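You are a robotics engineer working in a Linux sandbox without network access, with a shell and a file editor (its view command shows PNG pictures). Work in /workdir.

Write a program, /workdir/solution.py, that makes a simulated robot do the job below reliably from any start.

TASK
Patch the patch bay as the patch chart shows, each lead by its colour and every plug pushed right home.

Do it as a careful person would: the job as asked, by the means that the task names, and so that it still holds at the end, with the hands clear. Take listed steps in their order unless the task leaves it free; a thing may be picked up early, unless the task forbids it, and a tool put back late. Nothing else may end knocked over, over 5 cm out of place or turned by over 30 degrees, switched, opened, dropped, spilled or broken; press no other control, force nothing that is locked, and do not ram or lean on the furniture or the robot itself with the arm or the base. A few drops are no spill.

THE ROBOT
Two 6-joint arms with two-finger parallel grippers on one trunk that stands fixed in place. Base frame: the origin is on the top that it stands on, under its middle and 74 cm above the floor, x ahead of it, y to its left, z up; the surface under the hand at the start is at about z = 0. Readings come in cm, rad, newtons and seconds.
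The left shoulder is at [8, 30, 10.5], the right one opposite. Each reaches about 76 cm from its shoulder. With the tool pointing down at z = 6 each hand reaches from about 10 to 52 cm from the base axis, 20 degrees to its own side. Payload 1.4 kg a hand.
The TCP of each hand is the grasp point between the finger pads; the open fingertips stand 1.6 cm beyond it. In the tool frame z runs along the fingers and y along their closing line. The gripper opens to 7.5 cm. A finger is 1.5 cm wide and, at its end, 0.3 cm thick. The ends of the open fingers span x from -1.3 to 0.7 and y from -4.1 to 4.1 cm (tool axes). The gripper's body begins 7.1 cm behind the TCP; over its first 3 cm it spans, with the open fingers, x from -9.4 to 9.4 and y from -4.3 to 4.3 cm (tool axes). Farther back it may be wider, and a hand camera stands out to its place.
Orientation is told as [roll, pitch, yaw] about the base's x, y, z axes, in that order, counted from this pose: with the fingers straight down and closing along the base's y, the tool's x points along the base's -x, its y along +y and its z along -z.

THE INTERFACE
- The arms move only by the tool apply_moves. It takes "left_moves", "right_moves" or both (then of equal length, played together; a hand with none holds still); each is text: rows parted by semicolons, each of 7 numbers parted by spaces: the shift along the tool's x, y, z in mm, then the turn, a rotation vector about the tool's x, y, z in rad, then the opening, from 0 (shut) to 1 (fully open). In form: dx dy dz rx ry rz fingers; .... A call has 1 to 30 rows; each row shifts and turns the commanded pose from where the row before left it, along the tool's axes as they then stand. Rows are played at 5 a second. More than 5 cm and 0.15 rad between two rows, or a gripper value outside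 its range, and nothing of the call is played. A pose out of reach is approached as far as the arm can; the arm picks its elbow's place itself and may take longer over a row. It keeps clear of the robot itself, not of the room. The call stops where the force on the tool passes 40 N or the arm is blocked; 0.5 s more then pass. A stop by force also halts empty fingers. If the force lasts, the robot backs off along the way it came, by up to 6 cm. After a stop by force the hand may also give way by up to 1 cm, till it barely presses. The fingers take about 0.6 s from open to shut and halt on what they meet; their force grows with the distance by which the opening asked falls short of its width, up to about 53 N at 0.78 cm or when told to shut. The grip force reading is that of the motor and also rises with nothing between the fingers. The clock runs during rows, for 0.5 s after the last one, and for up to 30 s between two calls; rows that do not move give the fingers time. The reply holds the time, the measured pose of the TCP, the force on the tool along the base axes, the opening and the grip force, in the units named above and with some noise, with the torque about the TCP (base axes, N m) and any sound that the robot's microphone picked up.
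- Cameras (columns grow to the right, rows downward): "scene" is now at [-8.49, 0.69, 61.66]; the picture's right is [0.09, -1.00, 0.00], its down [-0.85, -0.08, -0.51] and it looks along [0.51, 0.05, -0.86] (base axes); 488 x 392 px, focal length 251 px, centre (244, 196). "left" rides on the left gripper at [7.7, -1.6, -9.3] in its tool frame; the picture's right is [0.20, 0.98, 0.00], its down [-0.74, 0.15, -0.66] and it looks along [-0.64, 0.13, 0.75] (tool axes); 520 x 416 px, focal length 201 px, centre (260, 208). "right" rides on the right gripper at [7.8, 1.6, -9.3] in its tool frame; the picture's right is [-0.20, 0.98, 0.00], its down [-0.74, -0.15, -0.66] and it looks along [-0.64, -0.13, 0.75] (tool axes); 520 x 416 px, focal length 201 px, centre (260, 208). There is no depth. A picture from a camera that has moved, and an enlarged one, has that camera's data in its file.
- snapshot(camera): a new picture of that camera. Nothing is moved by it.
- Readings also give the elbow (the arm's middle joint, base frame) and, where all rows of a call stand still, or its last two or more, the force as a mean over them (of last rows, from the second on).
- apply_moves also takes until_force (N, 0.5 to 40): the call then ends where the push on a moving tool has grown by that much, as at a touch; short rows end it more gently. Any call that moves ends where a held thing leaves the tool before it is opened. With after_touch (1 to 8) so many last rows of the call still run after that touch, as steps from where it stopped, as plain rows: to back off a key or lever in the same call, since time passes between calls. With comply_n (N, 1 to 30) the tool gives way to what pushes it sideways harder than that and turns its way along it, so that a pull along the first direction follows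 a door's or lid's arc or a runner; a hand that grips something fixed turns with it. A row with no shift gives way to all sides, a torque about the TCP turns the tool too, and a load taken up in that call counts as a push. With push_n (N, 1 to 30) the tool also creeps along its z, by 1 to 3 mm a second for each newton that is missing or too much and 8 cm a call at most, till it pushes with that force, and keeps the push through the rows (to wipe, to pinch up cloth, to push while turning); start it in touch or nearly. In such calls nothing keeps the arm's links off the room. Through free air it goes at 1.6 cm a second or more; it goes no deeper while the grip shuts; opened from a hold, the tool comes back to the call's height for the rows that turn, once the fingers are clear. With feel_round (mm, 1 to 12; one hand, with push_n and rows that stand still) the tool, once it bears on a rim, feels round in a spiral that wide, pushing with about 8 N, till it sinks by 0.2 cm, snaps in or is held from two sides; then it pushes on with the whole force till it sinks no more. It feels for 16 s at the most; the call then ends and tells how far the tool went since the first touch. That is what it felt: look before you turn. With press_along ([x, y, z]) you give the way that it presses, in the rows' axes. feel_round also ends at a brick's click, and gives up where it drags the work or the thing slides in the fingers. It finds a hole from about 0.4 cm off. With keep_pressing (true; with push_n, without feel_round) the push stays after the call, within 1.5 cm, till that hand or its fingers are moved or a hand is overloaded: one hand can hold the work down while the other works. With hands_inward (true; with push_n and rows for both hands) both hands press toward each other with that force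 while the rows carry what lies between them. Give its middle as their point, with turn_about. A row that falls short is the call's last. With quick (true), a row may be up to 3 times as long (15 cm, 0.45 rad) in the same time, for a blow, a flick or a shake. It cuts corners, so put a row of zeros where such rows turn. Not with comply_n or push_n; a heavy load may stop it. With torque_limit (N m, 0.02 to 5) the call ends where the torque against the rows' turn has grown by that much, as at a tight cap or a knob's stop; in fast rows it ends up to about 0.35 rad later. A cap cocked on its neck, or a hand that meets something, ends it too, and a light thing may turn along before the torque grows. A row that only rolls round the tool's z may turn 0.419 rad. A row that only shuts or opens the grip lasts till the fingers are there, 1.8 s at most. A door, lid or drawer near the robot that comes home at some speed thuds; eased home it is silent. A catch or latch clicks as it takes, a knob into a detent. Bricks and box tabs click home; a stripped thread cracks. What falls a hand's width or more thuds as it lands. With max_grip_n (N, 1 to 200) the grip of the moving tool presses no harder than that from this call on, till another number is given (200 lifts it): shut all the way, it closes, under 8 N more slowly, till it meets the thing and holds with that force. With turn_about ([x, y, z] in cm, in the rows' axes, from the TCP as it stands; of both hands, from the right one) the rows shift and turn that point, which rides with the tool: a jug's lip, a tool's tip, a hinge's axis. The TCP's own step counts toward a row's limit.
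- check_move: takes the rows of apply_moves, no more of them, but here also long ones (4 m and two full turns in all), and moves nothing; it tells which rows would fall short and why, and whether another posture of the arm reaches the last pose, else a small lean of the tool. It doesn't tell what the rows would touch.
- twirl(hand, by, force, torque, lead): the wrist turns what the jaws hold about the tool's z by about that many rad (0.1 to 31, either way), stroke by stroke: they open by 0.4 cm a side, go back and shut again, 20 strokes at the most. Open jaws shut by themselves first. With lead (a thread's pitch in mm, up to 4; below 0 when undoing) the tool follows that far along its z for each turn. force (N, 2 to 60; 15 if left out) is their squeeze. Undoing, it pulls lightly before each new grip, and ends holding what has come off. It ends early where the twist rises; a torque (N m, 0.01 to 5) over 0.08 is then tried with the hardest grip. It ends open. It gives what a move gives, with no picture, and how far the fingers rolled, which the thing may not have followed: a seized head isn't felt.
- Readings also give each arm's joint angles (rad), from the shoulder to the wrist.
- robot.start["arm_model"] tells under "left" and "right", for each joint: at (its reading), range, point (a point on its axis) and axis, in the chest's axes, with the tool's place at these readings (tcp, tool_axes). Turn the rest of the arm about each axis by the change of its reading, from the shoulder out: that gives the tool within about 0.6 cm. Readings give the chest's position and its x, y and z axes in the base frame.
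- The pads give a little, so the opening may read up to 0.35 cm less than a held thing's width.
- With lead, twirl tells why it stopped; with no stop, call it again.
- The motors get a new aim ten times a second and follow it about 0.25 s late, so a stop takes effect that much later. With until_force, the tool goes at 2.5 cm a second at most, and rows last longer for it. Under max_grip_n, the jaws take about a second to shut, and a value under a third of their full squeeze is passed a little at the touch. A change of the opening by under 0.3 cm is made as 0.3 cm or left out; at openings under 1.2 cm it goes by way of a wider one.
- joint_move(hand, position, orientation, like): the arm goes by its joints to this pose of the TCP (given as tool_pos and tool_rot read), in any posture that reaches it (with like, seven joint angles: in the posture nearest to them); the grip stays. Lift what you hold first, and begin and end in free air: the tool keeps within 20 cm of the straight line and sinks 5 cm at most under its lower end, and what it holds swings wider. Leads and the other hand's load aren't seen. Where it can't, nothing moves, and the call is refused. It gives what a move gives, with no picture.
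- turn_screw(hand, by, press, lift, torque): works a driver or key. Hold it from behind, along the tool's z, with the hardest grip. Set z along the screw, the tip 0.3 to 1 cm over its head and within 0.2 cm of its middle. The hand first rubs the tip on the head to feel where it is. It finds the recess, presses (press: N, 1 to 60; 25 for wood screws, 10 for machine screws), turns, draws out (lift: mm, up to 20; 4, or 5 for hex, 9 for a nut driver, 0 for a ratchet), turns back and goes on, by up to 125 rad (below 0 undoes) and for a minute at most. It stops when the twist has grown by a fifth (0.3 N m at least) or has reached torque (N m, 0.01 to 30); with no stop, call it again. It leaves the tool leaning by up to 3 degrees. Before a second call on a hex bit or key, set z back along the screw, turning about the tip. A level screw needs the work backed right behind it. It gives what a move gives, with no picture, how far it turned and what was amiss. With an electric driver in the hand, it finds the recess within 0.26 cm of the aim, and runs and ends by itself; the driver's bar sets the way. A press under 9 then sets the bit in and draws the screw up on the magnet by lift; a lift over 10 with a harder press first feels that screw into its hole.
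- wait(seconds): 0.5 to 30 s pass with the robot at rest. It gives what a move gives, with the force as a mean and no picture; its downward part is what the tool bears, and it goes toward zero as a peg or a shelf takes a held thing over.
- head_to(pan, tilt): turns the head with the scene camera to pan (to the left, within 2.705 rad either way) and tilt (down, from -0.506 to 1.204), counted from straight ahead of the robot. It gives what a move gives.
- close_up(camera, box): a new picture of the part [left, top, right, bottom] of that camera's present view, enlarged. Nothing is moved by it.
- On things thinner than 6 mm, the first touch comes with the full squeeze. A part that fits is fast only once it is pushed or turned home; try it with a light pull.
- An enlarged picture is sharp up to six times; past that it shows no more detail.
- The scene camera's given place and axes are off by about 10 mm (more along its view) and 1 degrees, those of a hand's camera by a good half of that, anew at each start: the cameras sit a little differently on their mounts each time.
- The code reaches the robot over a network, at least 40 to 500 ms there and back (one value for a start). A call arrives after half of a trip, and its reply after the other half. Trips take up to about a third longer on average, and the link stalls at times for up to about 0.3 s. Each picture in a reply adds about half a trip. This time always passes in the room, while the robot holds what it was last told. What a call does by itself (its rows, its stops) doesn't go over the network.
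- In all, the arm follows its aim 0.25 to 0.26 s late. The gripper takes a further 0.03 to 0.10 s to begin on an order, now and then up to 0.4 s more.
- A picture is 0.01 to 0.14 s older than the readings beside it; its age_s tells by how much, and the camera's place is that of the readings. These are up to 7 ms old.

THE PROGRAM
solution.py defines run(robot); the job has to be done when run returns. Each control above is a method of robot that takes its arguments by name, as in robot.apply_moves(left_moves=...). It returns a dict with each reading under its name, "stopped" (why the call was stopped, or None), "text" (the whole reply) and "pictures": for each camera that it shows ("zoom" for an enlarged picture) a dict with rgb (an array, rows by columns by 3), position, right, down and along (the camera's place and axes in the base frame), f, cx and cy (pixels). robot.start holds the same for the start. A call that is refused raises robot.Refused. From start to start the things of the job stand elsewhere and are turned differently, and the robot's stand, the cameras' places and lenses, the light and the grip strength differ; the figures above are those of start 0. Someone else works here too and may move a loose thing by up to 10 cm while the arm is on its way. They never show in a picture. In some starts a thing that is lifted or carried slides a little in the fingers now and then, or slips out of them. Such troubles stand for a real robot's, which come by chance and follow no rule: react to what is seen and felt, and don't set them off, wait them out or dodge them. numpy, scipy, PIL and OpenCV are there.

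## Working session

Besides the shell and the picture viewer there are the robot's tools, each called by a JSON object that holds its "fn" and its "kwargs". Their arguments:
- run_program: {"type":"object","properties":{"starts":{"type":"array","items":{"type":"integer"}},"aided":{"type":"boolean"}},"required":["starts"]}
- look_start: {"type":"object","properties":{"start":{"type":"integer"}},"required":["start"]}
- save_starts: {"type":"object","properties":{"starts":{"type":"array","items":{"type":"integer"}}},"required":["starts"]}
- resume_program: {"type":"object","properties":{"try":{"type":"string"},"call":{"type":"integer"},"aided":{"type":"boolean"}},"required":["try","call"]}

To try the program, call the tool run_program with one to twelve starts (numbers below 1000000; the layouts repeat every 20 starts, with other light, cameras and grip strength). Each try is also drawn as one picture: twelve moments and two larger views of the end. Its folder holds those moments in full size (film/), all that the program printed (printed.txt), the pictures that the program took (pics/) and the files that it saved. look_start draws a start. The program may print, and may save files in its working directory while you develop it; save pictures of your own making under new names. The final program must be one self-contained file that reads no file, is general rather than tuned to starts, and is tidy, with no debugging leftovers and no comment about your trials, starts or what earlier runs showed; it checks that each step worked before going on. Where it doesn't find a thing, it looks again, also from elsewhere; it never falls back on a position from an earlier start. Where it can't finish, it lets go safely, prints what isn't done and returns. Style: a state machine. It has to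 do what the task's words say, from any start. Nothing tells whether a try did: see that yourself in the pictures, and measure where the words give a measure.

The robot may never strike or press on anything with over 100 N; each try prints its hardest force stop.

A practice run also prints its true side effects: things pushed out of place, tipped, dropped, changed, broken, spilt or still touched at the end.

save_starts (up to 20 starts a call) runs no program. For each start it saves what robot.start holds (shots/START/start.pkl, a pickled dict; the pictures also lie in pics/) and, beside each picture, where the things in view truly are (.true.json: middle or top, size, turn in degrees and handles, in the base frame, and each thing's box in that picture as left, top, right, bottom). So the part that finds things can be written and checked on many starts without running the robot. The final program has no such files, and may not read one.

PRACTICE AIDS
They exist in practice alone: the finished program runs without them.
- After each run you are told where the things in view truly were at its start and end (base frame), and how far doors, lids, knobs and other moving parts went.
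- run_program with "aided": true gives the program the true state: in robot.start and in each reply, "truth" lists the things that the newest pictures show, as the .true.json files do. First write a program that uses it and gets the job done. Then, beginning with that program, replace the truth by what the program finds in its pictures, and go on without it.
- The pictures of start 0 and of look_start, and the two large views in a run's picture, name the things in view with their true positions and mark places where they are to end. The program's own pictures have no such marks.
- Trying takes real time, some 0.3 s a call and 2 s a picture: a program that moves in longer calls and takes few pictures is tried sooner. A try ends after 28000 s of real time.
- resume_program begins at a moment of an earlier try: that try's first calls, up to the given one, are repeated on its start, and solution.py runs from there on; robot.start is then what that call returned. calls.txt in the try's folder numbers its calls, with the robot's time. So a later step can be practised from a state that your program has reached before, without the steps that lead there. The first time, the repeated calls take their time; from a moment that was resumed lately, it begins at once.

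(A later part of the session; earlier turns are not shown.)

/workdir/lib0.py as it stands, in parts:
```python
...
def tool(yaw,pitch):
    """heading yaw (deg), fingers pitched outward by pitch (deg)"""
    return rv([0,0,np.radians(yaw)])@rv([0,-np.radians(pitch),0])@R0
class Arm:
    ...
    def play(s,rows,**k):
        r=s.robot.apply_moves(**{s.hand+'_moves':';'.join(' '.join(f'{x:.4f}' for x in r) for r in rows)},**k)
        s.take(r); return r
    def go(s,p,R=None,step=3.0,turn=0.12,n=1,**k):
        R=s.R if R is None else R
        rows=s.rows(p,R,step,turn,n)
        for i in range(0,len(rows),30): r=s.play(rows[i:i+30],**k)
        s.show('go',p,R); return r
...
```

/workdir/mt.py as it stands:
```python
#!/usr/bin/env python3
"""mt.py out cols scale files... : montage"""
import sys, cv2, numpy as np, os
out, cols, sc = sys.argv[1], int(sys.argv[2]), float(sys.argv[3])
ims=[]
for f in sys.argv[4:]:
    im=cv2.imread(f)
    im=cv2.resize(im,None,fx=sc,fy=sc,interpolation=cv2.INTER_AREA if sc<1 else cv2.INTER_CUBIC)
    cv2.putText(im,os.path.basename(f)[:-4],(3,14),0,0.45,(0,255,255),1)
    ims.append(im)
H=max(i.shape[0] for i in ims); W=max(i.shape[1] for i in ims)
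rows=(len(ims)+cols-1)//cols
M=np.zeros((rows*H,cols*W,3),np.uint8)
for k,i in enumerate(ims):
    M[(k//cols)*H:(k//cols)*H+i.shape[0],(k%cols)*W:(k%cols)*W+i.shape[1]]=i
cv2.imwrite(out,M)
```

{"fn": "run_program", "kwargs": {"starts": [0,1,2,3,4,5,6,7,8,9], "aided": true}}

```text
start 0: the program ran to its end; ended at 8 s after 10 calls; force stops 0; side effects: none; picture: runs/010_start0/film.png
truly, at the start (base frame, cm): red lead middle [45.4, 23.0, 0.3]; red plug middle [35.0, 24.9, 0.7], turned -80.0 degrees; red plug middle [35.7, 20.6, 0.7], turned -80.0 degrees; blue lead middle [33.9, 16.0, 0.3]; blue plug middle [24.6, 23.0, 0.7], turned -116.0 degrees; blue plug middle [22.7, 19.1, 0.7], turned -116.0 degrees; yellow lead middle [27.5, -20.2, 0.3]; yellow plug middle [16.5, -16.4, 0.7], turned -98.0 degrees; yellow plug middle [15.9, -20.7, 0.7], turned -98.0 degrees; green lead middle [40.2, -30.8, 0.3]; green plug middle [29.1, -27.3, 0.7], turned -97.0 degrees; green plug middle [28.6, -31.6, 0.7], turned -97.0 degrees; white lead middle [43.0, 34.5, 0.3]; white plug middle [33.2, 40.7, 0.7], turned -111.0 degrees; white plug middle [31.6, 36.6, 0.7], turned -111.0 degrees; tailpiece middle [43.1, -39.0, 0.7], turned -90.0 degrees
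truly, at the end (base frame, cm): red lead middle [45.4, 23.0, 0.3]; red plug middle [35.0, 24.9, 0.7], turned -80.0 degrees; red plug middle [35.7, 20.6, 0.7], turned -80.0 degrees; blue lead middle [33.9, 16.0, 0.3]; blue plug middle [24.6, 23.0, 0.7], turned -116.0 degrees; blue plug middle [22.7, 19.1, 0.7], turned -116.0 degrees; yellow lead middle [27.5, -20.2, 0.3]; yellow plug middle [16.5, -16.4, 0.7], turned -98.0 degrees; yellow plug middle [15.9, -20.7, 0.7], turned -98.0 degrees; green lead middle [40.2, -30.8, 0.3]; green plug middle [29.1, -27.3, 0.7], turned -97.0 degrees; green plug middle [28.6, -31.6, 0.7], turned -97.0 degrees; white lead middle [43.0, 34.5, 0.3]; white plug middle [33.2, 40.7, 0.7], turned -111.0 degrees; white plug middle [31.6, 36.6, 0.7], turned -111.0 degrees; patch bay middle [34.7, 0.1, 3.0], turned -91.0 degrees
1.4 left both p [30.09 29.82 20.23] err [ 0.09 -0.18  0.23] [-0.6 -0.3 -0. ] F [0.5, -1.9, 1.2] gap 7.5 0.1 q [0.0, -0.311, 0.0, 1.791, 1.22, 1.562, 0.005] None []
1.4 right both p [ 30.18 -29.79  20.29] err [0.18 0.21 0.29] [ 0.3 -0.3  0.2] F [1.7, 0.9, 3.5] gap 7.5 0.0 q [0.007, -0.305, 0.0, 1.785, 1.222, 1.567, 0.003] None []
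3.2 left both p [25.84 29.77 31.83] err [-0.16 -0.23 -0.17] [ 0.2  0.9 -0.6] F [0.1, 2.2, 2.6] gap 7.5 0.0 q [0.021, -0.833, 0.0, 1.848, 1.007, 1.583, 0.002] None []
3.2 right both p [ 25.71 -30.11  31.81] err [-0.29 -0.11 -0.19] [-0.2  0.5 -0.5] F [-0.1, 1.9, 4.7] gap 7.5 0.0 q [0.002, -0.843, 0.0, 1.855, 1.004, 1.58, 0.0] None []
7.9 left go p [28.54  8.67 17.68] err [ 0.54  0.67 -0.32] [ 0.4 -1.   1.7] F [-4.2, 4.2, -4.3] gap 7.5 0.1 q [0.771, 0.002, 0.0, 1.618, 1.168, 1.621, 0.091] None []
REAL 1798166826.153704 7.659299850463867

start 1: the program ran to its end; ended at 10 s after 10 calls; force stops 0; side effects: none; picture: runs/010_start1/film.png
truly, at the start (base frame, cm): red lead middle [49.3, 16.9, 0.3]; red plug middle [38.4, 20.9, 0.7], turned -99.0 degrees; red plug middle [37.7, 16.5, 0.7], turned -99.0 degrees; blue lead middle [35.7, 20.7, 0.3]; blue plug middle [24.4, 23.4, 0.7], turned -92.0 degrees; blue plug middle [24.3, 19.0, 0.7], turned -92.0 degrees; yellow lead middle [44.9, -23.4, 0.3]; yellow plug middle [34.0, -21.5, 0.7], turned -69.0 degrees; yellow plug middle [35.5, -25.6, 0.7], turned -69.0 degrees; green lead middle [39.1, -36.0, 0.3]; green plug middle [28.8, -30.7, 0.7], turned -106.0 degrees; green plug middle [27.6, -34.9, 0.7], turned -106.0 degrees; white lead middle [51.6, 33.1, 0.3]; white plug middle [40.1, 34.3, 0.7], turned -85.0 degrees; white plug middle [40.5, 29.9, 0.7], turned -85.0 degrees; tailpiece middle [43.1, -44.0, 0.7], turned -90.0 degrees
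truly, at the end (base frame, cm): red lead middle [49.3, 16.9, 0.3]; red plug middle [38.4, 20.9, 0.7], turned -99.0 degrees; red plug middle [37.7, 16.5, 0.7], turned -99.0 degrees; blue lead middle [35.7, 20.7, 0.3]; blue plug middle [24.4, 23.4, 0.7], turned -92.0 degrees; blue plug middle [24.3, 19.0, 0.7], turned -92.0 degrees; yellow lead middle [44.9, -23.4, 0.3]; yellow plug middle [34.0, -21.5, 0.7], turned -69.0 degrees; yellow plug middle [35.5, -25.6, 0.7], turned -69.0 degrees; green lead middle [39.1, -36.0, 0.3]; green plug middle [28.8, -30.7, 0.7], turned -106.0 degrees; green plug middle [27.6, -34.9, 0.7], turned -106.0 degrees; white lead middle [51.6, 33.1, 0.3]; white plug middle [40.1, 34.3, 0.7], turned -85.0 degrees; white plug middle [40.5, 29.9, 0.7], turned -85.0 degrees; patch bay middle [37.6, -3.2, 3.0], turned -97.0 degrees
1.5 left both p [30.09 29.68 20.15] err [ 0.09 -0.32  0.15] [-0.2 -0.3 -0.2] F [1.2, 0.6, 3.0] gap 7.5 0.1 q [0.012, -0.312, 0.0, 1.796, 1.216, 1.573, 0.01] None []
1.5 right both p [ 30.11 -30.03  20.19] err [ 0.11 -0.03  0.19] [ 0.  -0.2  0. ] F [0.1, 1.6, 0.4] gap 7.5 0.0 q [-0.002, -0.309, 0.0, 1.791, 1.22, 1.571, -0.002] None []
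3.4 left both p [25.86 30.3  31.96] err [-0.14  0.3  -0.04] [0.1 0.7 0.5] F [-0.3, 0.1, 0.2] gap 7.5 0.0 q [-0.023, -0.831, 0.0, 1.845, 1.005, 1.56, -0.007] None []
3.4 right both p [ 25.86 -30.09  31.72] err [-0.14 -0.09 -0.28] [ 0.1  0.6 -0.1] F [-0.3, 3.3, 4.3] gap 7.5 0.0 q [-0.01, -0.838, 0.0, 1.859, 0.998, 1.564, -0.002] None []
9.4 left go p [28.16  8.41 17.93] err [ 0.16  0.41 -0.07] [-0.1 -0.8  0.4] F [-3.7, 3.7, -6.3] gap 7.5 0.1 q [0.782, -0.005, 0.0, 1.613, 1.175, 1.611, 0.082] None []
REAL 1798166825.9230638 8.347830533981323

start 2: the program ran to its end; ended at 9 s after 10 calls; force stops 0; side effects: none; picture: runs/010_start2/film.png
truly, at the start (base frame, cm): red lead middle [38.8, 14.8, 0.3]; red plug middle [29.6, 21.9, 0.7], turned -117.0 degrees; red plug middle [27.6, 18.0, 0.7], turned -117.0 degrees; blue lead middle [53.9, 33.0, 0.3]; blue plug middle [42.4, 34.5, 0.7], turned -86.0 degrees; blue plug middle [42.6, 30.1, 0.7], turned -86.0 degrees; yellow lead middle [28.2, -6.4, 0.3]; yellow plug middle [16.6, -5.3, 0.7], turned -84.0 degrees; yellow plug middle [17.0, -9.7, 0.7], turned -84.0 degrees; green lead middle [52.4, -30.7, 0.3]; green plug middle [42.0, -25.6, 0.7], turned -105.0 degrees; green plug middle [40.8, -29.8, 0.7], turned -105.0 degrees; white lead middle [54.1, 39.7, 0.3]; white plug middle [43.2, 43.6, 0.7], turned -99.0 degrees; white plug middle [42.5, 39.2, 0.7], turned -99.0 degrees; tailpiece middle [43.1, -39.0, 0.7], turned -90.0 degrees
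truly, at the end (base frame, cm): red lead middle [38.8, 14.8, 0.3]; red plug middle [29.6, 21.9, 0.7], turned -117.0 degrees; red plug middle [27.6, 18.0, 0.7], turned -117.0 degrees; blue lead middle [53.9, 33.0, 0.3]; blue plug middle [42.4, 34.5, 0.7], turned -86.0 degrees; blue plug middle [42.6, 30.1, 0.7], turned -86.0 degrees; yellow lead middle [28.2, -6.4, 0.3]; yellow plug middle [16.6, -5.3, 0.7], turned -84.0 degrees; yellow plug middle [17.0, -9.7, 0.7], turned -84.0 degrees; green lead middle [52.4, -30.7, 0.3]; green plug middle [42.0, -25.6, 0.7], turned -105.0 degrees; green plug middle [40.8, -29.8, 0.7], turned -105.0 degrees; white lead middle [54.1, 39.7, 0.3]; white plug middle [43.2, 43.6, 0.7], turned -99.0 degrees; white plug middle [42.5, 39.2, 0.7], turned -99.0 degrees; patch bay middle [34.5, -0.9, 3.0], turned -81.0 degrees
1.4 left both p [29.82 29.77 20.13] err [-0.18 -0.23  0.13] [-0.3  0.8 -0.1] F [1.9, -2.1, 3.4] gap 7.5 0.0 q [0.007, -0.304, 0.0, 1.785, 1.237, 1.569, 0.007] None []
1.4 right both p [ 30.04 -29.93  19.91] err [ 0.04  0.07 -0.09] [ 0.4  0.  -0.1] F [0.9, 1.5, 2.9] gap 7.5 0.1 q [-0.002, -0.311, 0.0, 1.803, 1.213, 1.566, 0.002] None []
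3.4 left both p [26.02 30.01 31.72] err [ 0.02  0.01 -0.28] [ 0.2 -0.2 -0.1] F [0.6, 0.9, -0.7] gap 7.5 0.0 q [0.007, -0.846, 0.0, 1.873, 0.977, 1.578, -0.002] None []
3.4 right both p [ 25.8  -30.1   32.07] err [-0.2  -0.1   0.07] [-0.3  0.3 -0. ] F [-0.2, 1.4, -1.3] gap 7.5 0.1 q [-0.002, -0.838, 0.0, 1.847, 1.002, 1.574, -0.005] None []
8.4 left go p [28.35  8.4  18.17] err [0.35 0.4  0.17] [-0.1 -1.1  0.8] F [-3.2, 3.1, -4.6] gap 7.5 0.0 q [0.78, 0.0, 0.0, 1.6, 1.18, 1.616, 0.086] None []
REAL 1798166825.883531 8.076004028320312

start 3: the program ran to its end; ended at 10 s after 10 calls; force stops 0; side effects: none; picture: runs/010_start3/film.png
truly, at the start (base frame, cm): red lead middle [27.8, 14.2, 0.9]; red plug middle [21.3, 13.4, 0.7], turned -118.0 degrees; red plug middle [19.3, 9.6, 0.7], turned -118.0 degrees; blue lead middle [50.2, 29.6, 0.3]; blue plug middle [39.8, 34.8, 0.7], turned -106.0 degrees; blue plug middle [38.6, 30.6, 0.7], turned -106.0 degrees; yellow lead middle [29.4, -9.8, 0.3]; yellow plug middle [18.1, -12.6, 0.7], turned -65.0 degrees; yellow plug middle [20.0, -16.6, 0.7], turned -65.0 degrees; green lead middle [35.8, -32.5, 0.3]; green plug middle [25.3, -27.7, 0.7], turned -104.0 degrees; green plug middle [24.2, -31.9, 0.7], turned -104.0 degrees; white lead middle [33.8, 22.9, 0.3]; white plug middle [25.3, 30.8, 0.7], turned -122.0 degrees; white plug middle [23.0, 27.1, 0.7], turned -122.0 degrees; tailpiece middle [43.1, -39.0, 0.7], turned -90.0 degrees
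truly, at the end (base frame, cm): red lead middle [27.8, 14.2, 0.9]; red plug middle [21.3, 13.4, 0.7], turned -118.0 degrees; red plug middle [19.3, 9.6, 0.7], turned -118.0 degrees; blue lead middle [50.2, 29.6, 0.3]; blue plug middle [39.8, 34.8, 0.7], turned -106.0 degrees; blue plug middle [38.6, 30.6, 0.7], turned -106.0 degrees; yellow lead middle [29.4, -9.8, 0.3]; yellow plug middle [18.1, -12.6, 0.7], turned -65.0 degrees; yellow plug middle [20.0, -16.6, 0.7], turned -65.0 degrees; green lead middle [35.8, -32.5, 0.3]; green plug middle [25.3, -27.7, 0.7], turned -104.0 degrees; green plug middle [24.2, -31.9, 0.7], turned -104.0 degrees; white lead middle [33.8, 22.9, 0.3]; white plug middle [25.3, 30.8, 0.7], turned -122.0 degrees; white plug middle [23.0, 27.1, 0.7], turned -122.0 degrees; patch bay middle [36.7, -0.4, 3.0], turned -78.0 degrees
1.4 left both p [30.19 29.75 20.5 ] err [ 0.19 -0.25  0.5 ] [-0.6 -0.2 -0.2] F [1.9, 0.0, 3.9] gap 7.5 0.1 q [0.003, -0.302, 0.0, 1.773, 1.23, 1.56, 0.005] None []
1.4 right both p [ 30.17 -29.75  20.16] err [0.17 0.25 0.16] [ 0.3 -0.3 -0.1] F [1.4, 0.1, 4.3] gap 7.5 0.1 q [0.009, -0.309, 0.0, 1.792, 1.216, 1.571, 0.01] None []
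3.3 left both p [25.55 30.21 31.42] err [-0.45  0.21 -0.58] [ 0.3  0.5 -0. ] F [-0.8, 2.8, 2.8] gap 7.5 0.1 q [-0.026, -0.857, 0.0, 1.876, 0.997, 1.55, -0.016] None []
3.3 right both p [ 25.79 -29.91  31.74] err [-0.21  0.09 -0.26] [0.  0.9 0. ] F [1.2, -2.2, 2.6] gap 7.5 0.0 q [0.012, -0.836, 0.0, 1.854, 1.005, 1.583, 0.005] None []
9.2 left go p [28.5   8.11 17.66] err [ 0.5   0.11 -0.34] [ 0.3 -0.6  1. ] F [-1.7, 1.9, -0.3] gap 7.5 0.1 q [0.784, 0.017, 0.0, 1.6, 1.173, 1.618, 0.094] None []
REAL 1798166854.0533097 8.06997561454773

start 4: the program ran to its end; ended at 7 s after 10 calls; force stops 0; side effects: none; picture: runs/010_start4/film.png
truly, at the start (base frame, cm): red lead middle [51.0, 15.5, 4.2]; red plug middle [42.3, 20.6, 0.7], turned -103.0 degrees; red plug middle [40.5, 14.9, 0.7], turned -93.0 degrees; blue lead middle [32.4, 17.4, 0.5]; blue plug middle [20.9, 17.7, 0.7], turned -83.0 degrees; blue plug middle [21.2, 14.8, 0.7], turned -86.0 degrees; yellow lead middle [28.1, -18.5, 0.3]; yellow plug middle [17.0, -21.9, 0.7], turned -62.0 degrees; yellow plug middle [19.1, -25.8, 0.7], turned -62.0 degrees; green lead middle [34.5, -36.9, 0.3]; green plug middle [23.4, -33.6, 0.7], turned -96.0 degrees; white lead middle [33.1, 22.5, 0.3]; white plug middle [23.7, 29.3, 0.7], turned -115.0 degrees; white plug middle [21.8, 25.4, 0.7], turned -114.0 degrees; tailpiece middle [43.1, -44.0, 0.7], turned -90.0 degrees; guitar bridge middle [30.5, -44.0, 0.7], turned -90.0 degrees
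truly, at the end (base frame, cm): red lead middle [51.0, 15.5, 4.2]; red plug middle [42.3, 20.6, 0.7], turned -103.0 degrees; red plug middle [40.5, 14.9, 0.7], turned -93.0 degrees; blue lead middle [32.4, 17.4, 0.5]; blue plug middle [20.9, 17.7, 0.7], turned -83.0 degrees; blue plug middle [21.2, 14.8, 0.7], turned -86.0 degrees; yellow lead middle [28.1, -18.5, 0.3]; yellow plug middle [17.0, -21.9, 0.7], turned -62.0 degrees; yellow plug middle [19.1, -25.8, 0.7], turned -62.0 degrees; green lead middle [34.5, -36.9, 0.3]; green plug middle [23.4, -33.6, 0.7], turned -96.0 degrees; green plug middle [22.9, -37.9, 0.7], turned -96.0 degrees; white lead middle [33.1, 22.5, 0.3]; white plug middle [23.7, 29.3, 0.7], turned -115.0 degrees; white plug middle [21.8, 25.4, 0.7], turned -114.0 degrees; guitar bridge middle [30.5, -44.0, 0.7], turned -90.0 degrees
1.4 left both p [30.48 29.8  20.31] err [ 0.48 -0.2   0.31] [-0.3 -0.9  0.2] F [1.8, -0.9, 3.0] gap 7.49 0.0 q [0.007, -0.305, 0.0, 1.787, 1.208, 1.571, 0.01] None []
1.4 right both p [ 29.96 -29.81  20.12] err [-0.04  0.19  0.12] [0.1 0.1 0.4] F [0.6, 2.5, 2.3] gap 7.49 0.0 q [0.007, -0.311, 0.0, 1.792, 1.223, 1.567, 0.0] None []
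3.1 left both p [25.81 30.17 31.25] err [-0.19  0.17 -0.75] [0.1 2.1 0. ] F [0.9, -3.7, -2.4] gap 7.49 0.0 q [-0.019, -0.829, 0.0, 1.857, 1.016, 1.555, -0.01] None []
3.1 right both p [ 25.87 -30.13  31.92] err [-0.13 -0.13 -0.08] [-0.1  0.1 -0.3] F [0.6, 4.6, 1.2] gap 7.49 0.1 q [-0.003, -0.841, 0.0, 1.859, 0.991, 1.574, 0.0] None []
6.9 left go p [26.98 22.62 26.56] err [-1.02 14.62  8.56] [ -9.3 -26.6  24.9] F [6.0, 8.8, 2.0] gap 7.49 0.1 q [0.482, -0.613, 0.0, 1.838, 1.107, 1.794, 0.12] stopped in row 5 (left hand): the arm was blocked; the commanded pose is now the measured one ['the left forearm leant on something, up to 17 N', 'stops so far: 1', 'stopped in row 5 (left hand): the arm was blocked; the commanded pose is now the measured one']
REAL 1798166840.6198123 6.69026517868042

start 5: the program ran to its end; ended at 11 s after 10 calls; force stops 0; side effects: none; picture: runs/010_start5/film.png
truly, at the start (base frame, cm): red lead middle [28.5, 12.4, 0.3]; red plug middle [17.9, 17.3, 0.7], turned -104.0 degrees; red plug middle [16.9, 12.9, 0.8], turned -105.0 degrees; blue lead middle [42.8, 20.2, 0.4]; blue plug middle [33.4, 27.0, 0.7], turned -115.0 degrees; blue plug middle [31.5, 23.0, 0.7], turned -115.0 degrees; yellow lead middle [24.8, -18.7, 0.3]; yellow plug middle [13.2, -19.9, 0.7], turned -73.0 degrees; yellow plug middle [14.5, -24.1, 0.7], turned -73.0 degrees; green lead middle [27.8, -32.6, 0.3]; green plug middle [16.2, -31.9, 0.7], turned -83.0 degrees; white lead middle [34.0, 28.0, 0.3]; white plug middle [24.4, 34.5, 0.7], turned -113.0 degrees; white plug middle [22.7, 30.4, 0.7], turned -113.0 degrees; tailpiece middle [38.1, -44.0, 0.7], turned -90.0 degrees; guitar bridge middle [25.5, -44.0, 0.7], turned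 -90.0 degrees
truly, at the end (base frame, cm): red lead middle [28.5, 12.4, 0.3]; red plug middle [17.9, 17.3, 0.7], turned -104.0 degrees; red plug middle [16.9, 12.9, 0.8], turned -105.0 degrees; blue lead middle [42.8, 20.2, 0.4]; blue plug middle [33.4, 27.0, 0.7], turned -115.0 degrees; blue plug middle [31.5, 23.0, 0.7], turned -115.0 degrees; yellow lead middle [24.8, -18.7, 0.3]; yellow plug middle [13.2, -19.9, 0.7], turned -73.0 degrees; yellow plug middle [14.5, -24.1, 0.7], turned -73.0 degrees; green lead middle [27.8, -32.6, 0.3]; green plug middle [16.2, -31.9, 0.7], turned -83.0 degrees; green plug middle [16.8, -36.2, 0.7], turned -83.0 degrees; white lead middle [34.0, 28.0, 0.3]; white plug middle [24.4, 34.5, 0.7], turned -113.0 degrees; white plug middle [22.7, 30.4, 0.7], turned -113.0 degrees; guitar bridge middle [25.5, -44.0, 0.7], turned -90.0 degrees
1.5 left both p [30.28 29.83 20.22] err [ 0.28 -0.17  0.22] [-0.3 -0.6  0.1] F [0.9, -0.1, 3.7] gap 7.5 0.1 q [0.003, -0.309, 0.0, 1.791, 1.213, 1.567, 0.007] None []
1.5 right both p [ 30.01 -29.85  20.19] err [0.01 0.15 0.19] [ 0.2 -0.1 -0. ] F [1.5, 0.8, 3.9] gap 7.5 0.0 q [0.003, -0.311, 0.0, 1.791, 1.223, 1.569, 0.005] None []
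3.6 left both p [25.85 30.02 31.61] err [-0.15  0.02 -0.39] [-0.3  1.5  0.2] F [0.0, -3.1, 0.4] gap 7.5 0.1 q [-0.009, -0.829, 0.0, 1.85, 1.012, 1.562, 0.002] None []
3.6 right both p [ 25.86 -30.06  31.89] err [-0.14 -0.06 -0.11] [-0.   0.6 -0.2] F [0.3, -2.1, 3.7] gap 7.5 0.1 q [-0.007, -0.834, 0.0, 1.85, 1.002, 1.567, -0.002] None []
9.8 left go p [26.8  23.36 27.61] err [-1.2  15.36  9.61] [-10.6 -29.5  25.5] F [1.8, 1.4, 1.6] gap 7.5 0.2 q [0.457, -0.656, 0.0, 1.838, 1.091, 1.792, 0.101] stopped in row 5 (left hand): the arm was blocked; the commanded pose is now the measured one ['the left forearm leant on something, up to 16 N', 'stops so far: 1', 'stopped in row 5 (left hand): the arm was blocked; the commanded pose is now the measured one']
REAL 1798166840.8690455 8.176132917404175

start 6: the program ran to its end; ended at 10 s after 10 calls; force stops 0; side effects: none; picture: runs/010_start6/film.png
truly, at the start (base frame, cm): red lead middle [39.4, 30.5, 0.4]; red plug middle [28.3, 33.1, 0.7], turned -94.0 degrees; red plug middle [27.7, 28.8, 0.7], turned -92.0 degrees; blue lead middle [40.5, 35.7, 0.5]; blue plug middle [30.5, 41.9, 0.7], turned -111.0 degrees; blue plug middle [29.1, 37.7, 0.7], turned -110.0 degrees; yellow lead middle [32.0, -6.7, 0.3]; yellow plug middle [20.5, -8.4, 0.7], turned -71.0 degrees; yellow plug middle [21.9, -12.5, 0.7], turned -71.0 degrees; green lead middle [38.7, -24.8, 0.3]; green plug middle [28.5, -19.7, 0.7], turned -110.0 degrees; green plug middle [27.0, -23.8, 0.7], turned -110.0 degrees; white lead middle [33.1, 44.9, 0.3]; white plug middle [22.7, 50.2, 0.7], turned -106.0 degrees; tailpiece middle [38.1, -29.0, 0.7], turned -90.0 degrees; pickup ring middle [37.7, -35.3, 0.5], turned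 -90.0 degrees
truly, at the end (base frame, cm): red lead middle [39.4, 30.5, 0.4]; red plug middle [28.3, 33.1, 0.7], turned -94.0 degrees; red plug middle [27.7, 28.8, 0.7], turned -92.0 degrees; blue lead middle [40.5, 35.7, 0.5]; blue plug middle [30.5, 41.9, 0.7], turned -111.0 degrees; blue plug middle [29.1, 37.7, 0.7], turned -110.0 degrees; yellow lead middle [32.0, -6.7, 0.3]; yellow plug middle [20.5, -8.4, 0.7], turned -71.0 degrees; yellow plug middle [21.9, -12.5, 0.7], turned -71.0 degrees; green lead middle [38.7, -24.8, 0.3]; green plug middle [28.5, -19.7, 0.7], turned -110.0 degrees; green plug middle [27.0, -23.8, 0.7], turned -110.0 degrees; white lead middle [33.1, 44.9, 0.3]; patch bay middle [24.5, 10.4, 3.0], turned -75.0 degrees; patch chart middle [56.2, 10.3, 13.3], turned -91.0 degrees; guitar bridge middle [25.5, -29.0, 0.7], turned -90.0 degrees
1.5 left both p [29.94 29.87 20.01] err [-0.06 -0.13  0.01] [-0.4  0.3 -0.2] F [1.9, 1.1, 4.6] gap 7.5 0.0 q [0.0, -0.309, 0.0, 1.796, 1.223, 1.564, 0.0] None []
1.5 right both p [ 30.16 -29.77  20.23] err [0.16 0.23 0.23] [ 0.5 -0.   0.2] F [3.4, 1.8, 4.4] gap 7.5 0.1 q [0.003, -0.304, 0.0, 1.784, 1.223, 1.564, 0.003] None []
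3.6 left both p [25.94 29.95 32.09] err [-0.06 -0.05  0.09] [0.6 0.  0. ] F [1.0, 1.2, 3.1] gap 7.5 0.1 q [0.028, -0.836, 0.0, 1.85, 0.995, 1.6, 0.002] None []
3.6 right both p [ 25.77 -30.09  31.75] err [-0.23 -0.09 -0.25] [-0.4  0.5 -0.1] F [-0.1, -1.8, 3.3] gap 7.5 0.0 q [-0.002, -0.841, 0.0, 1.857, 1.0, 1.573, -0.007] None []
9.4 left go p [28.21  8.25 17.91] err [ 0.21  0.25 -0.09] [-0.4 -0.9  1. ] F [-4.1, 6.2, -6.0] gap 7.5 0.1 q [0.784, -0.003, 0.0, 1.614, 1.168, 1.613, 0.094] None []
REAL 1798166854.442318 8.393311023712158

start 7: the program ran to its end; ended at 13 s after 10 calls; force stops 0; side effects: none; picture: runs/010_start7/film.png
truly, at the start (base frame, cm): red lead middle [29.3, 14.7, 0.3]; red plug middle [18.7, 15.2, 0.7], turned -97.0 degrees; red plug middle [18.1, 10.8, 0.7], turned -97.0 degrees; blue lead middle [34.9, 29.8, 0.3]; blue plug middle [23.8, 33.1, 0.7], turned -95.0 degrees; blue plug middle [23.3, 28.7, 0.7], turned -96.0 degrees; yellow lead middle [31.4, -15.4, 0.3]; yellow plug middle [22.6, -7.5, 0.7], turned -110.0 degrees; yellow plug middle [21.1, -11.6, 0.7], turned -110.0 degrees; green lead middle [50.6, -25.6, 0.3]; green plug middle [39.0, -25.4, 0.7], turned -80.0 degrees; green plug middle [39.8, -29.7, 0.7], turned -80.0 degrees; white lead middle [29.3, 40.8, 0.3]; tailpiece middle [43.1, -39.0, 0.7], turned -90.0 degrees; guitar bridge middle [30.5, -39.0, 0.7], turned -90.0 degrees; pickup ring middle [42.7, -45.3, 0.5], turned -90.0 degrees
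truly, at the end (base frame, cm): red lead middle [29.3, 14.7, 0.3]; red plug middle [18.7, 15.2, 0.7], turned -97.0 degrees; red plug middle [18.1, 10.8, 0.7], turned -97.0 degrees; blue lead middle [34.9, 29.8, 0.3]; blue plug middle [23.8, 33.1, 0.7], turned -95.0 degrees; blue plug middle [23.3, 28.7, 0.7], turned -96.0 degrees; yellow lead middle [31.4, -15.4, 0.3]; yellow plug middle [22.6, -7.5, 0.7], turned -110.0 degrees; yellow plug middle [21.1, -11.6, 0.7], turned -110.0 degrees; green lead middle [50.6, -25.6, 0.3]; green plug middle [39.0, -25.4, 0.7], turned -80.0 degrees; green plug middle [39.8, -29.7, 0.7], turned -80.0 degrees; white lead middle [29.3, 40.8, 0.3]; white plug middle [17.8, 39.7, 0.7], turned -96.0 degrees; patch bay middle [38.3, 0.5, 3.0], turned -105.0 degrees; guitar bridge middle [30.5, -39.0, 0.7], turned -90.0 degrees
1.6 left both p [30.16 29.8  20.15] err [ 0.16 -0.2   0.15] [-0.6 -0.3 -0.2] F [0.6, -1.0, 0.3] gap 7.49 0.1 q [0.0, -0.307, 0.0, 1.792, 1.216, 1.56, 0.002] None []
1.6 right both p [ 30.27 -29.81  20.28] err [0.27 0.19 0.28] [ 0.5 -0.5  0.1] F [1.9, 1.0, 4.0] gap 7.49 0.1 q [0.002, -0.305, 0.0, 1.785, 1.216, 1.564, 0.003] None []
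3.6 left both p [25.78 29.89 31.84] err [-0.22 -0.11 -0.16] [ 0.5  0.8 -0.5] F [0.4, 3.0, 1.3] gap 7.49 0.0 q [0.01, -0.834, 0.0, 1.85, 1.007, 1.574, -0.005] None []
3.6 right both p [ 25.64 -30.    31.59] err [-0.36  0.   -0.41] [-0.3  1.2  0.2] F [0.1, -0.1, 1.7] gap 7.49 0.0 q [0.003, -0.838, 0.0, 1.855, 1.012, 1.573, -0.005] None []
11.8 left go p [28.62  8.6  17.9 ] err [ 0.62  0.6  -0.1 ] [ 0.1 -0.6  1.6] F [-2.9, 3.2, -3.2] gap 7.49 0.1 q [0.766, 0.007, 0.0, 1.602, 1.178, 1.611, 0.087] None []
REAL 1798166840.4936287 9.854169607162476

start 8: the program ran to its end; ended at 9 s after 10 calls; force stops 0; side effects: none; picture: runs/010_start8/film.png
truly, at the start (base frame, cm): red lead middle [46.2, 27.2, 0.6]; red plug middle [39.2, 26.7, 0.7], turned -83.0 degrees; red plug middle [39.7, 22.4, 0.7], turned -83.0 degrees; blue lead middle [33.8, 29.0, 0.3]; blue plug middle [22.6, 30.2, 0.7], turned -92.0 degrees; blue plug middle [22.4, 25.8, 0.7], turned -92.0 degrees; yellow lead middle [50.9, -23.9, 0.6]; yellow plug middle [41.9, -17.2, 0.8], turned 48.0 degrees; yellow plug middle [39.7, -22.4, 0.7], turned 86.0 degrees; green lead middle [45.0, -32.7, 0.3]; green plug middle [33.4, -31.0, 0.7], turned -88.0 degrees; green plug middle [33.8, -35.4, 0.7], turned -88.0 degrees; white lead middle [32.2, 37.8, 0.3]; white plug middle [20.6, 37.1, 0.7], turned -97.0 degrees; tailpiece middle [43.1, -39.0, 0.7], turned -90.0 degrees; guitar bridge middle [30.5, -39.0, 0.7], turned -90.0 degrees
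truly, at the end (base frame, cm): red lead middle [46.2, 27.2, 0.6]; red plug middle [39.2, 26.7, 0.7], turned -83.0 degrees; red plug middle [39.7, 22.4, 0.7], turned -83.0 degrees; blue lead middle [33.8, 29.0, 0.3]; blue plug middle [22.6, 30.2, 0.7], turned -92.0 degrees; blue plug middle [22.4, 25.8, 0.7], turned -92.0 degrees; yellow lead middle [50.9, -23.9, 0.6]; yellow plug middle [41.9, -17.2, 0.8], turned 48.0 degrees; yellow plug middle [39.7, -22.4, 0.7], turned 86.0 degrees; green lead middle [45.0, -32.7, 0.3]; green plug middle [33.4, -31.0, 0.7], turned -88.0 degrees; green plug middle [33.8, -35.4, 0.7], turned -88.0 degrees; white lead middle [32.2, 37.8, 0.3]; white plug middle [21.2, 41.4, 0.7], turned -97.0 degrees; white plug middle [20.6, 37.1, 0.7], turned -97.0 degrees; patch bay middle [37.4, 1.3, 3.0], turned -79.0 degrees
1.5 left both p [30.07 30.01 20.19] err [0.07 0.01 0.19] [-0.2  0.4 -0.1] F [2.3, -1.2, 3.9] gap 7.49 0.0 q [-0.002, -0.3, 0.0, 1.78, 1.23, 1.566, -0.003] None []
1.5 right both p [ 29.96 -29.84  20.12] err [-0.04  0.16  0.12] [0.4 0.4 0.1] F [4.4, 3.2, 5.1] gap 7.49 0.0 q [0.002, -0.304, 0.0, 1.787, 1.229, 1.566, 0.005] None []
3.6 left both p [25.73 29.86 31.81] err [-0.27 -0.14 -0.19] [ 0.2  0.  -0.2] F [-0.3, -1.2, 2.4] gap 7.49 0.1 q [0.026, -0.85, 0.0, 1.866, 0.991, 1.595, 0.007] None []
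3.6 right both p [ 25.93 -30.11  31.87] err [-0.07 -0.11 -0.13] [-0. -0. -0.] F [0.4, 3.6, 4.5] gap 7.49 0.0 q [-0.016, -0.843, 0.0, 1.862, 0.988, 1.557, -0.007] None []
8.4 left go p [28.51  8.27 17.74] err [ 0.51  0.27 -0.26] [-0.4 -1.   1. ] F [-2.6, 5.3, -4.6] gap 7.49 0.1 q [0.777, 0.002, 0.0, 1.616, 1.159, 1.611, 0.087] None []
REAL 1798166841.232501 7.414325714111328

start 9: the program ran to its end; ended at 8 s after 10 calls; force stops 0; side effects: none; picture: runs/010_start9/film.png
truly, at the start (base frame, cm): red lead middle [34.7, 25.9, 0.3]; red plug middle [23.6, 29.3, 0.7], turned -96.0 degrees; red plug middle [23.1, 24.9, 0.7], turned -96.0 degrees; blue lead middle [44.9, 32.6, 0.3]; blue plug middle [34.7, 38.1, 0.7], turned -107.0 degrees; blue plug middle [33.4, 33.9, 0.7], turned -107.0 degrees; yellow lead middle [33.5, -14.5, 0.3]; yellow plug middle [22.3, -11.2, 0.7], turned -96.0 degrees; yellow plug middle [21.9, -15.6, 0.7], turned -96.0 degrees; green lead middle [47.1, -22.3, 0.3]; green plug middle [35.7, -21.2, 0.7], turned -68.0 degrees; green plug middle [37.3, -25.3, 0.7], turned -68.0 degrees; white lead middle [40.2, 46.4, 0.3]; white plug middle [28.8, 48.9, 0.7], turned -91.0 degrees; white plug middle [28.7, 44.5, 0.7], turned -91.0 degrees; tailpiece middle [43.1, -34.0, 0.7], turned -90.0 degrees
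truly, at the end (base frame, cm): red lead middle [34.7, 25.9, 0.3]; red plug middle [23.6, 29.3, 0.7], turned -96.0 degrees; red plug middle [23.1, 24.9, 0.7], turned -96.0 degrees; blue lead middle [44.9, 32.6, 0.3]; blue plug middle [34.7, 38.1, 0.7], turned -107.0 degrees; blue plug middle [33.4, 33.9, 0.7], turned -107.0 degrees; yellow lead middle [33.5, -14.5, 0.3]; yellow plug middle [22.3, -11.2, 0.7], turned -96.0 degrees; yellow plug middle [21.9, -15.6, 0.7], turned -96.0 degrees; green lead middle [47.1, -22.3, 0.3]; green plug middle [35.7, -21.2, 0.7], turned -68.0 degrees; green plug middle [37.3, -25.3, 0.7], turned -68.0 degrees; white lead middle [40.2, 46.4, 0.3]; white plug middle [28.8, 48.9, 0.7], turned -91.0 degrees; white plug middle [28.7, 44.5, 0.7], turned -91.0 degrees; patch bay middle [30.2, 7.1, 3.0], turned -78.0 degrees
1.4 left both p [30.35 29.84 20.45] err [ 0.35 -0.16  0.45] [-0.2 -0.8  0.3] F [-0.9, -1.5, -0.2] gap 7.5 0.0 q [0.005, -0.307, 0.0, 1.782, 1.216, 1.573, 0.01] None []
1.4 right both p [ 30.   -29.79  20.23] err [0.   0.21 0.23] [ 0.4  0.3 -0.1] F [2.2, 1.8, 3.8] gap 7.5 0.0 q [0.007, -0.304, 0.0, 1.784, 1.23, 1.569, 0.01] None []
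3.3 left both p [25.68 30.19 31.62] err [-0.32  0.19 -0.38] [0.1 1.1 0.2] F [0.6, -3.8, 3.7] gap 7.5 0.1 q [-0.019, -0.84, 0.0, 1.855, 1.009, 1.559, -0.007] None []
3.3 right both p [ 25.81 -30.2   31.64] err [-0.19 -0.2  -0.36] [-0.4  0.1 -0.2] F [0.6, 5.1, 4.2] gap 7.5 0.1 q [-0.014, -0.852, 0.0, 1.873, 0.986, 1.564, -0.01] None []
7.7 left go p [28.16  8.15 18.01] err [0.16 0.15 0.01] [ 0.2 -0.6  0.2] F [-3.3, 4.3, -5.7] gap 7.5 0.0 q [0.789, 0.009, 0.0, 1.595, 1.185, 1.611, 0.084] None []
REAL 1798166826.0434802 7.54347825050354
```

```bash
cd /workdir; ls runs/010_start4/pics runs/010_start4; ./mt.py v/a.png 4 1.0 runs/010_start[456]/pics/*4_scene.png runs/010_start4/film/11* runs/010_start[0146]/pics/005_zoom.png runs/010_start[0568]/pics/006_zoom.png
```

```text
runs/010_start4:
calls.txt
film
film.png
pics
printed.txt
solution.py
truth.json

runs/010_start4/pics:
000_left.json
000_left.png
000_right.json
000_right.png
000_scene.json
000_scene.png
004_scene.json
004_scene.png
005_zoom.json
005_zoom.png
006_zoom.json
006_zoom.png
007_zoom.json
007_zoom.png
008_zoom.json
008_zoom.png
010_left.json
010_left.png
```

View /workdir/v/a.png

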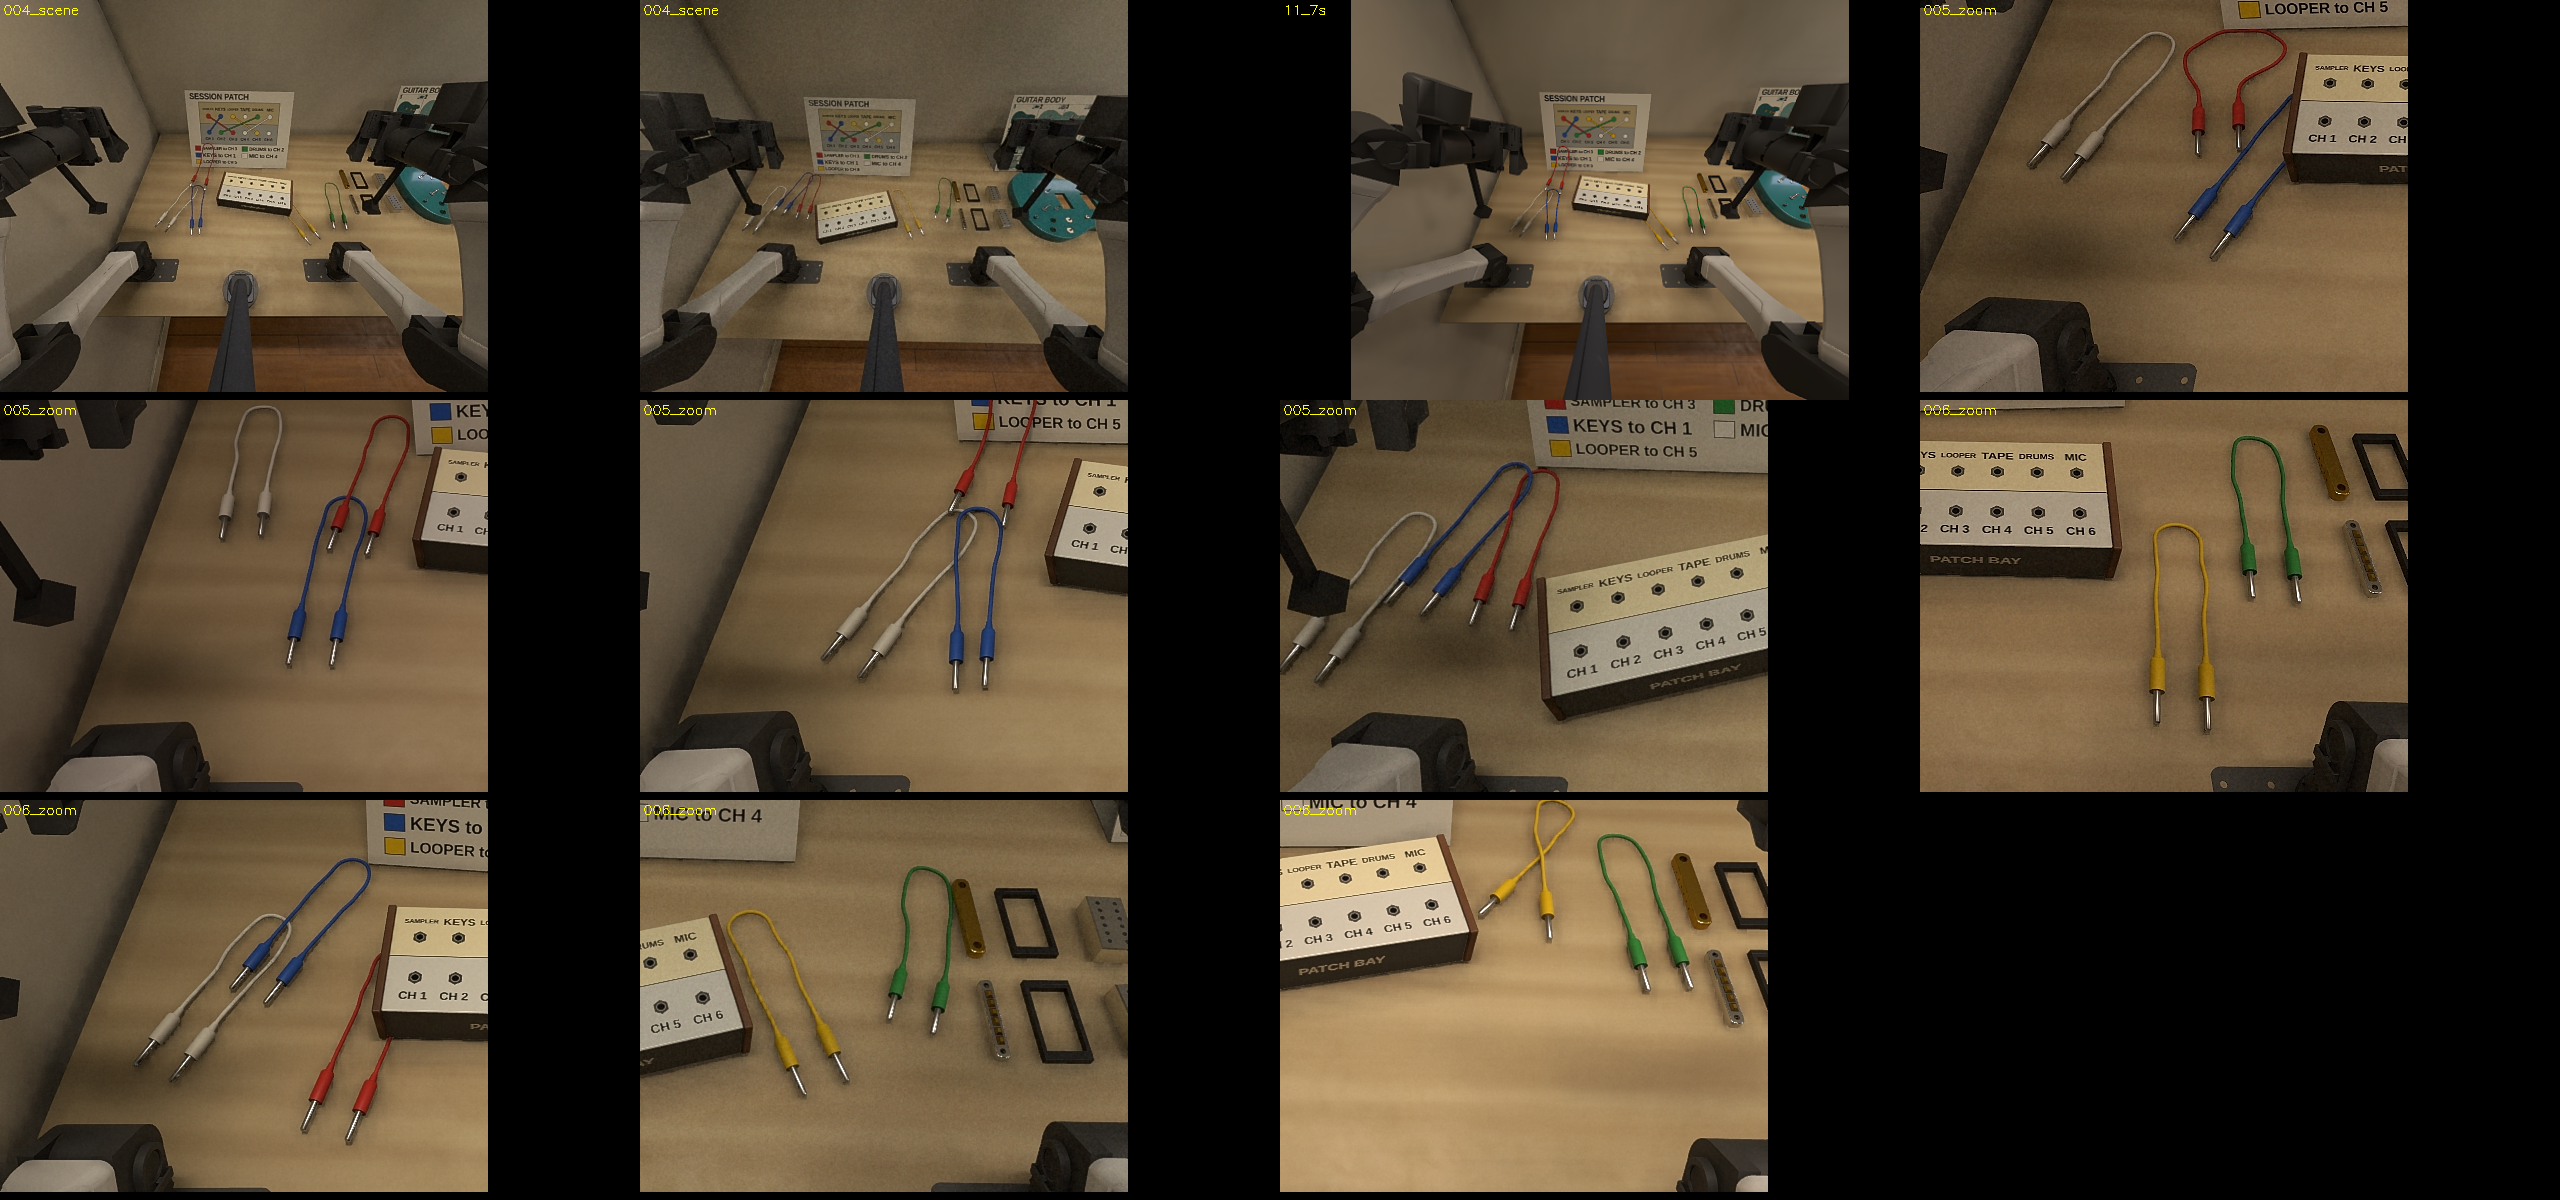

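```bash
cd /workdir; sed -i 's/^        print(f"{r\[.clock.\]/        log(f"{r['"'"'clock'"'"']/; s/print(.   .,t)/log("   ",t)/' lib0.py; cat >> lib0.py <<'E'
_LOG=open('log.txt','w')
def log(*a): print(*a,file=_LOG,flush=True)
E
cat > t.py <<'E'
def run(robot):
    rng=np.random.default_rng(robot.start['left_tool_pos'][0].__hash__()%1000)
    L=Arm(robot,'left'); R=tool(-45,30)
    L.go([32,18,16],R); P0=np.array([37,-4,14.]); L.go(P0,R); L.go(P0,R)
    def path(pts):
        rows=[];prev=np.zeros(3)
        for p in pts: rows.append(np.r_[L.R.T@(p-prev)*10,0,0,0,1]); prev=p
        L.play(rows)
    rad=np.array([.707,-.707,0]); tan=np.array([.707,.707,0]); up=np.array([0,0,1.])
    for mode in ('plain','lift','liftside','dither','dither2'):
        errs=[]
        for k in range(6):
            T=L.p+rng.uniform(-.3,.3,3); e=[]
            for it in range(3):
                d=T-L.p
                if mode=='plain': path([d])
                elif mode=='lift': path([d+1.2*up,d+1.2*up,d+0.4*up,d])
                elif mode=='liftside':
                    o=1.0*up+0.6*tan-0.5*rad; path([d+o,d+o,d+o/3,d])
                elif mode=='dither':
                    o=0.7*up+0.6*tan-0.5*rad; path([d+o,d+o,d-.7*o,d-.7*o,d+.4*o,d+.4*o,d-.2*o,d])
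                elif mode=='dither2':
                    o=0.7*up+0.6*tan-0.5*rad; path([d+o,d-o,d+.8*o,d-.6*o,d+.4*o,d-.2*o,d])
                e.append(np.round([(L.p-T)@rad*10,(L.p-T)@tan*10,(L.p-T)@up*10],1))
            log(mode,*e,L.r['left_force']); errs.append(e)
        log(mode,'rms',np.sqrt((np.array(errs)[1:]**2).mean(0)).round(2).tolist())
E
cat lib0.py t.py > solution.py
```

```text
(no output)
```

{"fn": "run_program", "kwargs": {"starts": [0,7]}}

```text
start 0: the program ran to its end; ended at 150 s after 93 calls; force stops 0; side effects: none; picture: runs/011_start0/film.png
truly, at the start (base frame, cm): red lead middle [45.4, 23.0, 0.3]; red plug middle [35.0, 24.9, 0.7], turned -80.0 degrees; red plug middle [35.7, 20.6, 0.7], turned -80.0 degrees; blue lead middle [33.9, 16.0, 0.3]; blue plug middle [24.6, 23.0, 0.7], turned -116.0 degrees; blue plug middle [22.7, 19.1, 0.7], turned -116.0 degrees; yellow lead middle [27.5, -20.2, 0.3]; yellow plug middle [16.5, -16.4, 0.7], turned -98.0 degrees; yellow plug middle [15.9, -20.7, 0.7], turned -98.0 degrees; green lead middle [40.2, -30.8, 0.3]; green plug middle [29.1, -27.3, 0.7], turned -97.0 degrees; green plug middle [28.6, -31.6, 0.7], turned -97.0 degrees; white lead middle [43.0, 34.5, 0.3]; white plug middle [33.2, 40.7, 0.7], turned -111.0 degrees; white plug middle [31.6, 36.6, 0.7], turned -111.0 degrees; tailpiece middle [43.1, -39.0, 0.7], turned -90.0 degrees
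truly, at the end (base frame, cm): red lead middle [45.4, 23.0, 0.3]; red plug middle [35.0, 24.9, 0.7], turned -80.0 degrees; red plug middle [35.7, 20.6, 0.7], turned -80.0 degrees; blue lead middle [33.9, 16.0, 0.3]; blue plug middle [24.6, 23.0, 0.7], turned -116.0 degrees; blue plug middle [22.7, 19.1, 0.7], turned -116.0 degrees; yellow lead middle [27.5, -20.2, 0.3]; yellow plug middle [16.5, -16.4, 0.7], turned -98.0 degrees; yellow plug middle [15.9, -20.7, 0.7], turned -98.0 degrees; green lead middle [40.2, -30.8, 0.3]; green plug middle [29.1, -27.3, 0.7], turned -97.0 degrees; green plug middle [28.6, -31.6, 0.7], turned -97.0 degrees; white lead middle [43.0, 34.5, 0.3]; white plug middle [33.2, 40.7, 0.7], turned -111.0 degrees; white plug middle [31.6, 36.6, 0.7], turned -111.0 degrees; patch bay middle [34.7, 0.1, 3.0], turned -91.0 degrees

start 7: the program ran to its end; ended at 187 s after 93 calls; force stops 0; side effects: none; picture: runs/011_start7/film.png
truly, at the start (base frame, cm): red lead middle [29.3, 14.7, 0.3]; red plug middle [18.7, 15.2, 0.7], turned -97.0 degrees; red plug middle [18.1, 10.8, 0.7], turned -97.0 degrees; blue lead middle [34.9, 29.8, 0.3]; blue plug middle [23.8, 33.1, 0.7], turned -95.0 degrees; blue plug middle [23.3, 28.7, 0.7], turned -96.0 degrees; yellow lead middle [31.4, -15.4, 0.3]; yellow plug middle [22.6, -7.5, 0.7], turned -110.0 degrees; yellow plug middle [21.1, -11.6, 0.7], turned -110.0 degrees; green lead middle [50.6, -25.6, 0.3]; green plug middle [39.0, -25.4, 0.7], turned -80.0 degrees; green plug middle [39.8, -29.7, 0.7], turned -80.0 degrees; white lead middle [29.3, 40.8, 0.3]; tailpiece middle [43.1, -39.0, 0.7], turned -90.0 degrees; guitar bridge middle [30.5, -39.0, 0.7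], turned -90.0 degrees; pickup ring middle [42.7, -45.3, 0.5], turned -90.0 degrees
truly, at the end (base frame, cm): red lead middle [29.3, 14.7, 0.3]; red plug middle [18.7, 15.2, 0.7], turned -97.0 degrees; red plug middle [18.1, 10.8, 0.7], turned -97.0 degrees; blue lead middle [34.9, 29.8, 0.3]; blue plug middle [23.3, 28.7, 0.7], turned -96.0 degrees; yellow lead middle [31.4, -15.4, 0.3]; yellow plug middle [22.6, -7.5, 0.7], turned -110.0 degrees; yellow plug middle [21.1, -11.6, 0.7], turned -110.0 degrees; green lead middle [50.6, -25.6, 0.3]; green plug middle [39.0, -25.4, 0.7], turned -80.0 degrees; green plug middle [39.8, -29.7, 0.7], turned -80.0 degrees; white lead middle [29.3, 40.8, 0.3]; white plug middle [18.2, 44.1, 0.7], turned -96.0 degrees; patch bay middle [38.3, 0.5, 3.0], turned -105.0 degrees; tailpiece middle [43.1, -39.0, 0.7], turned -90.0 degrees; guitar bridge middle [30.5, -39.0, 0.7], turned -90.0 degrees
```

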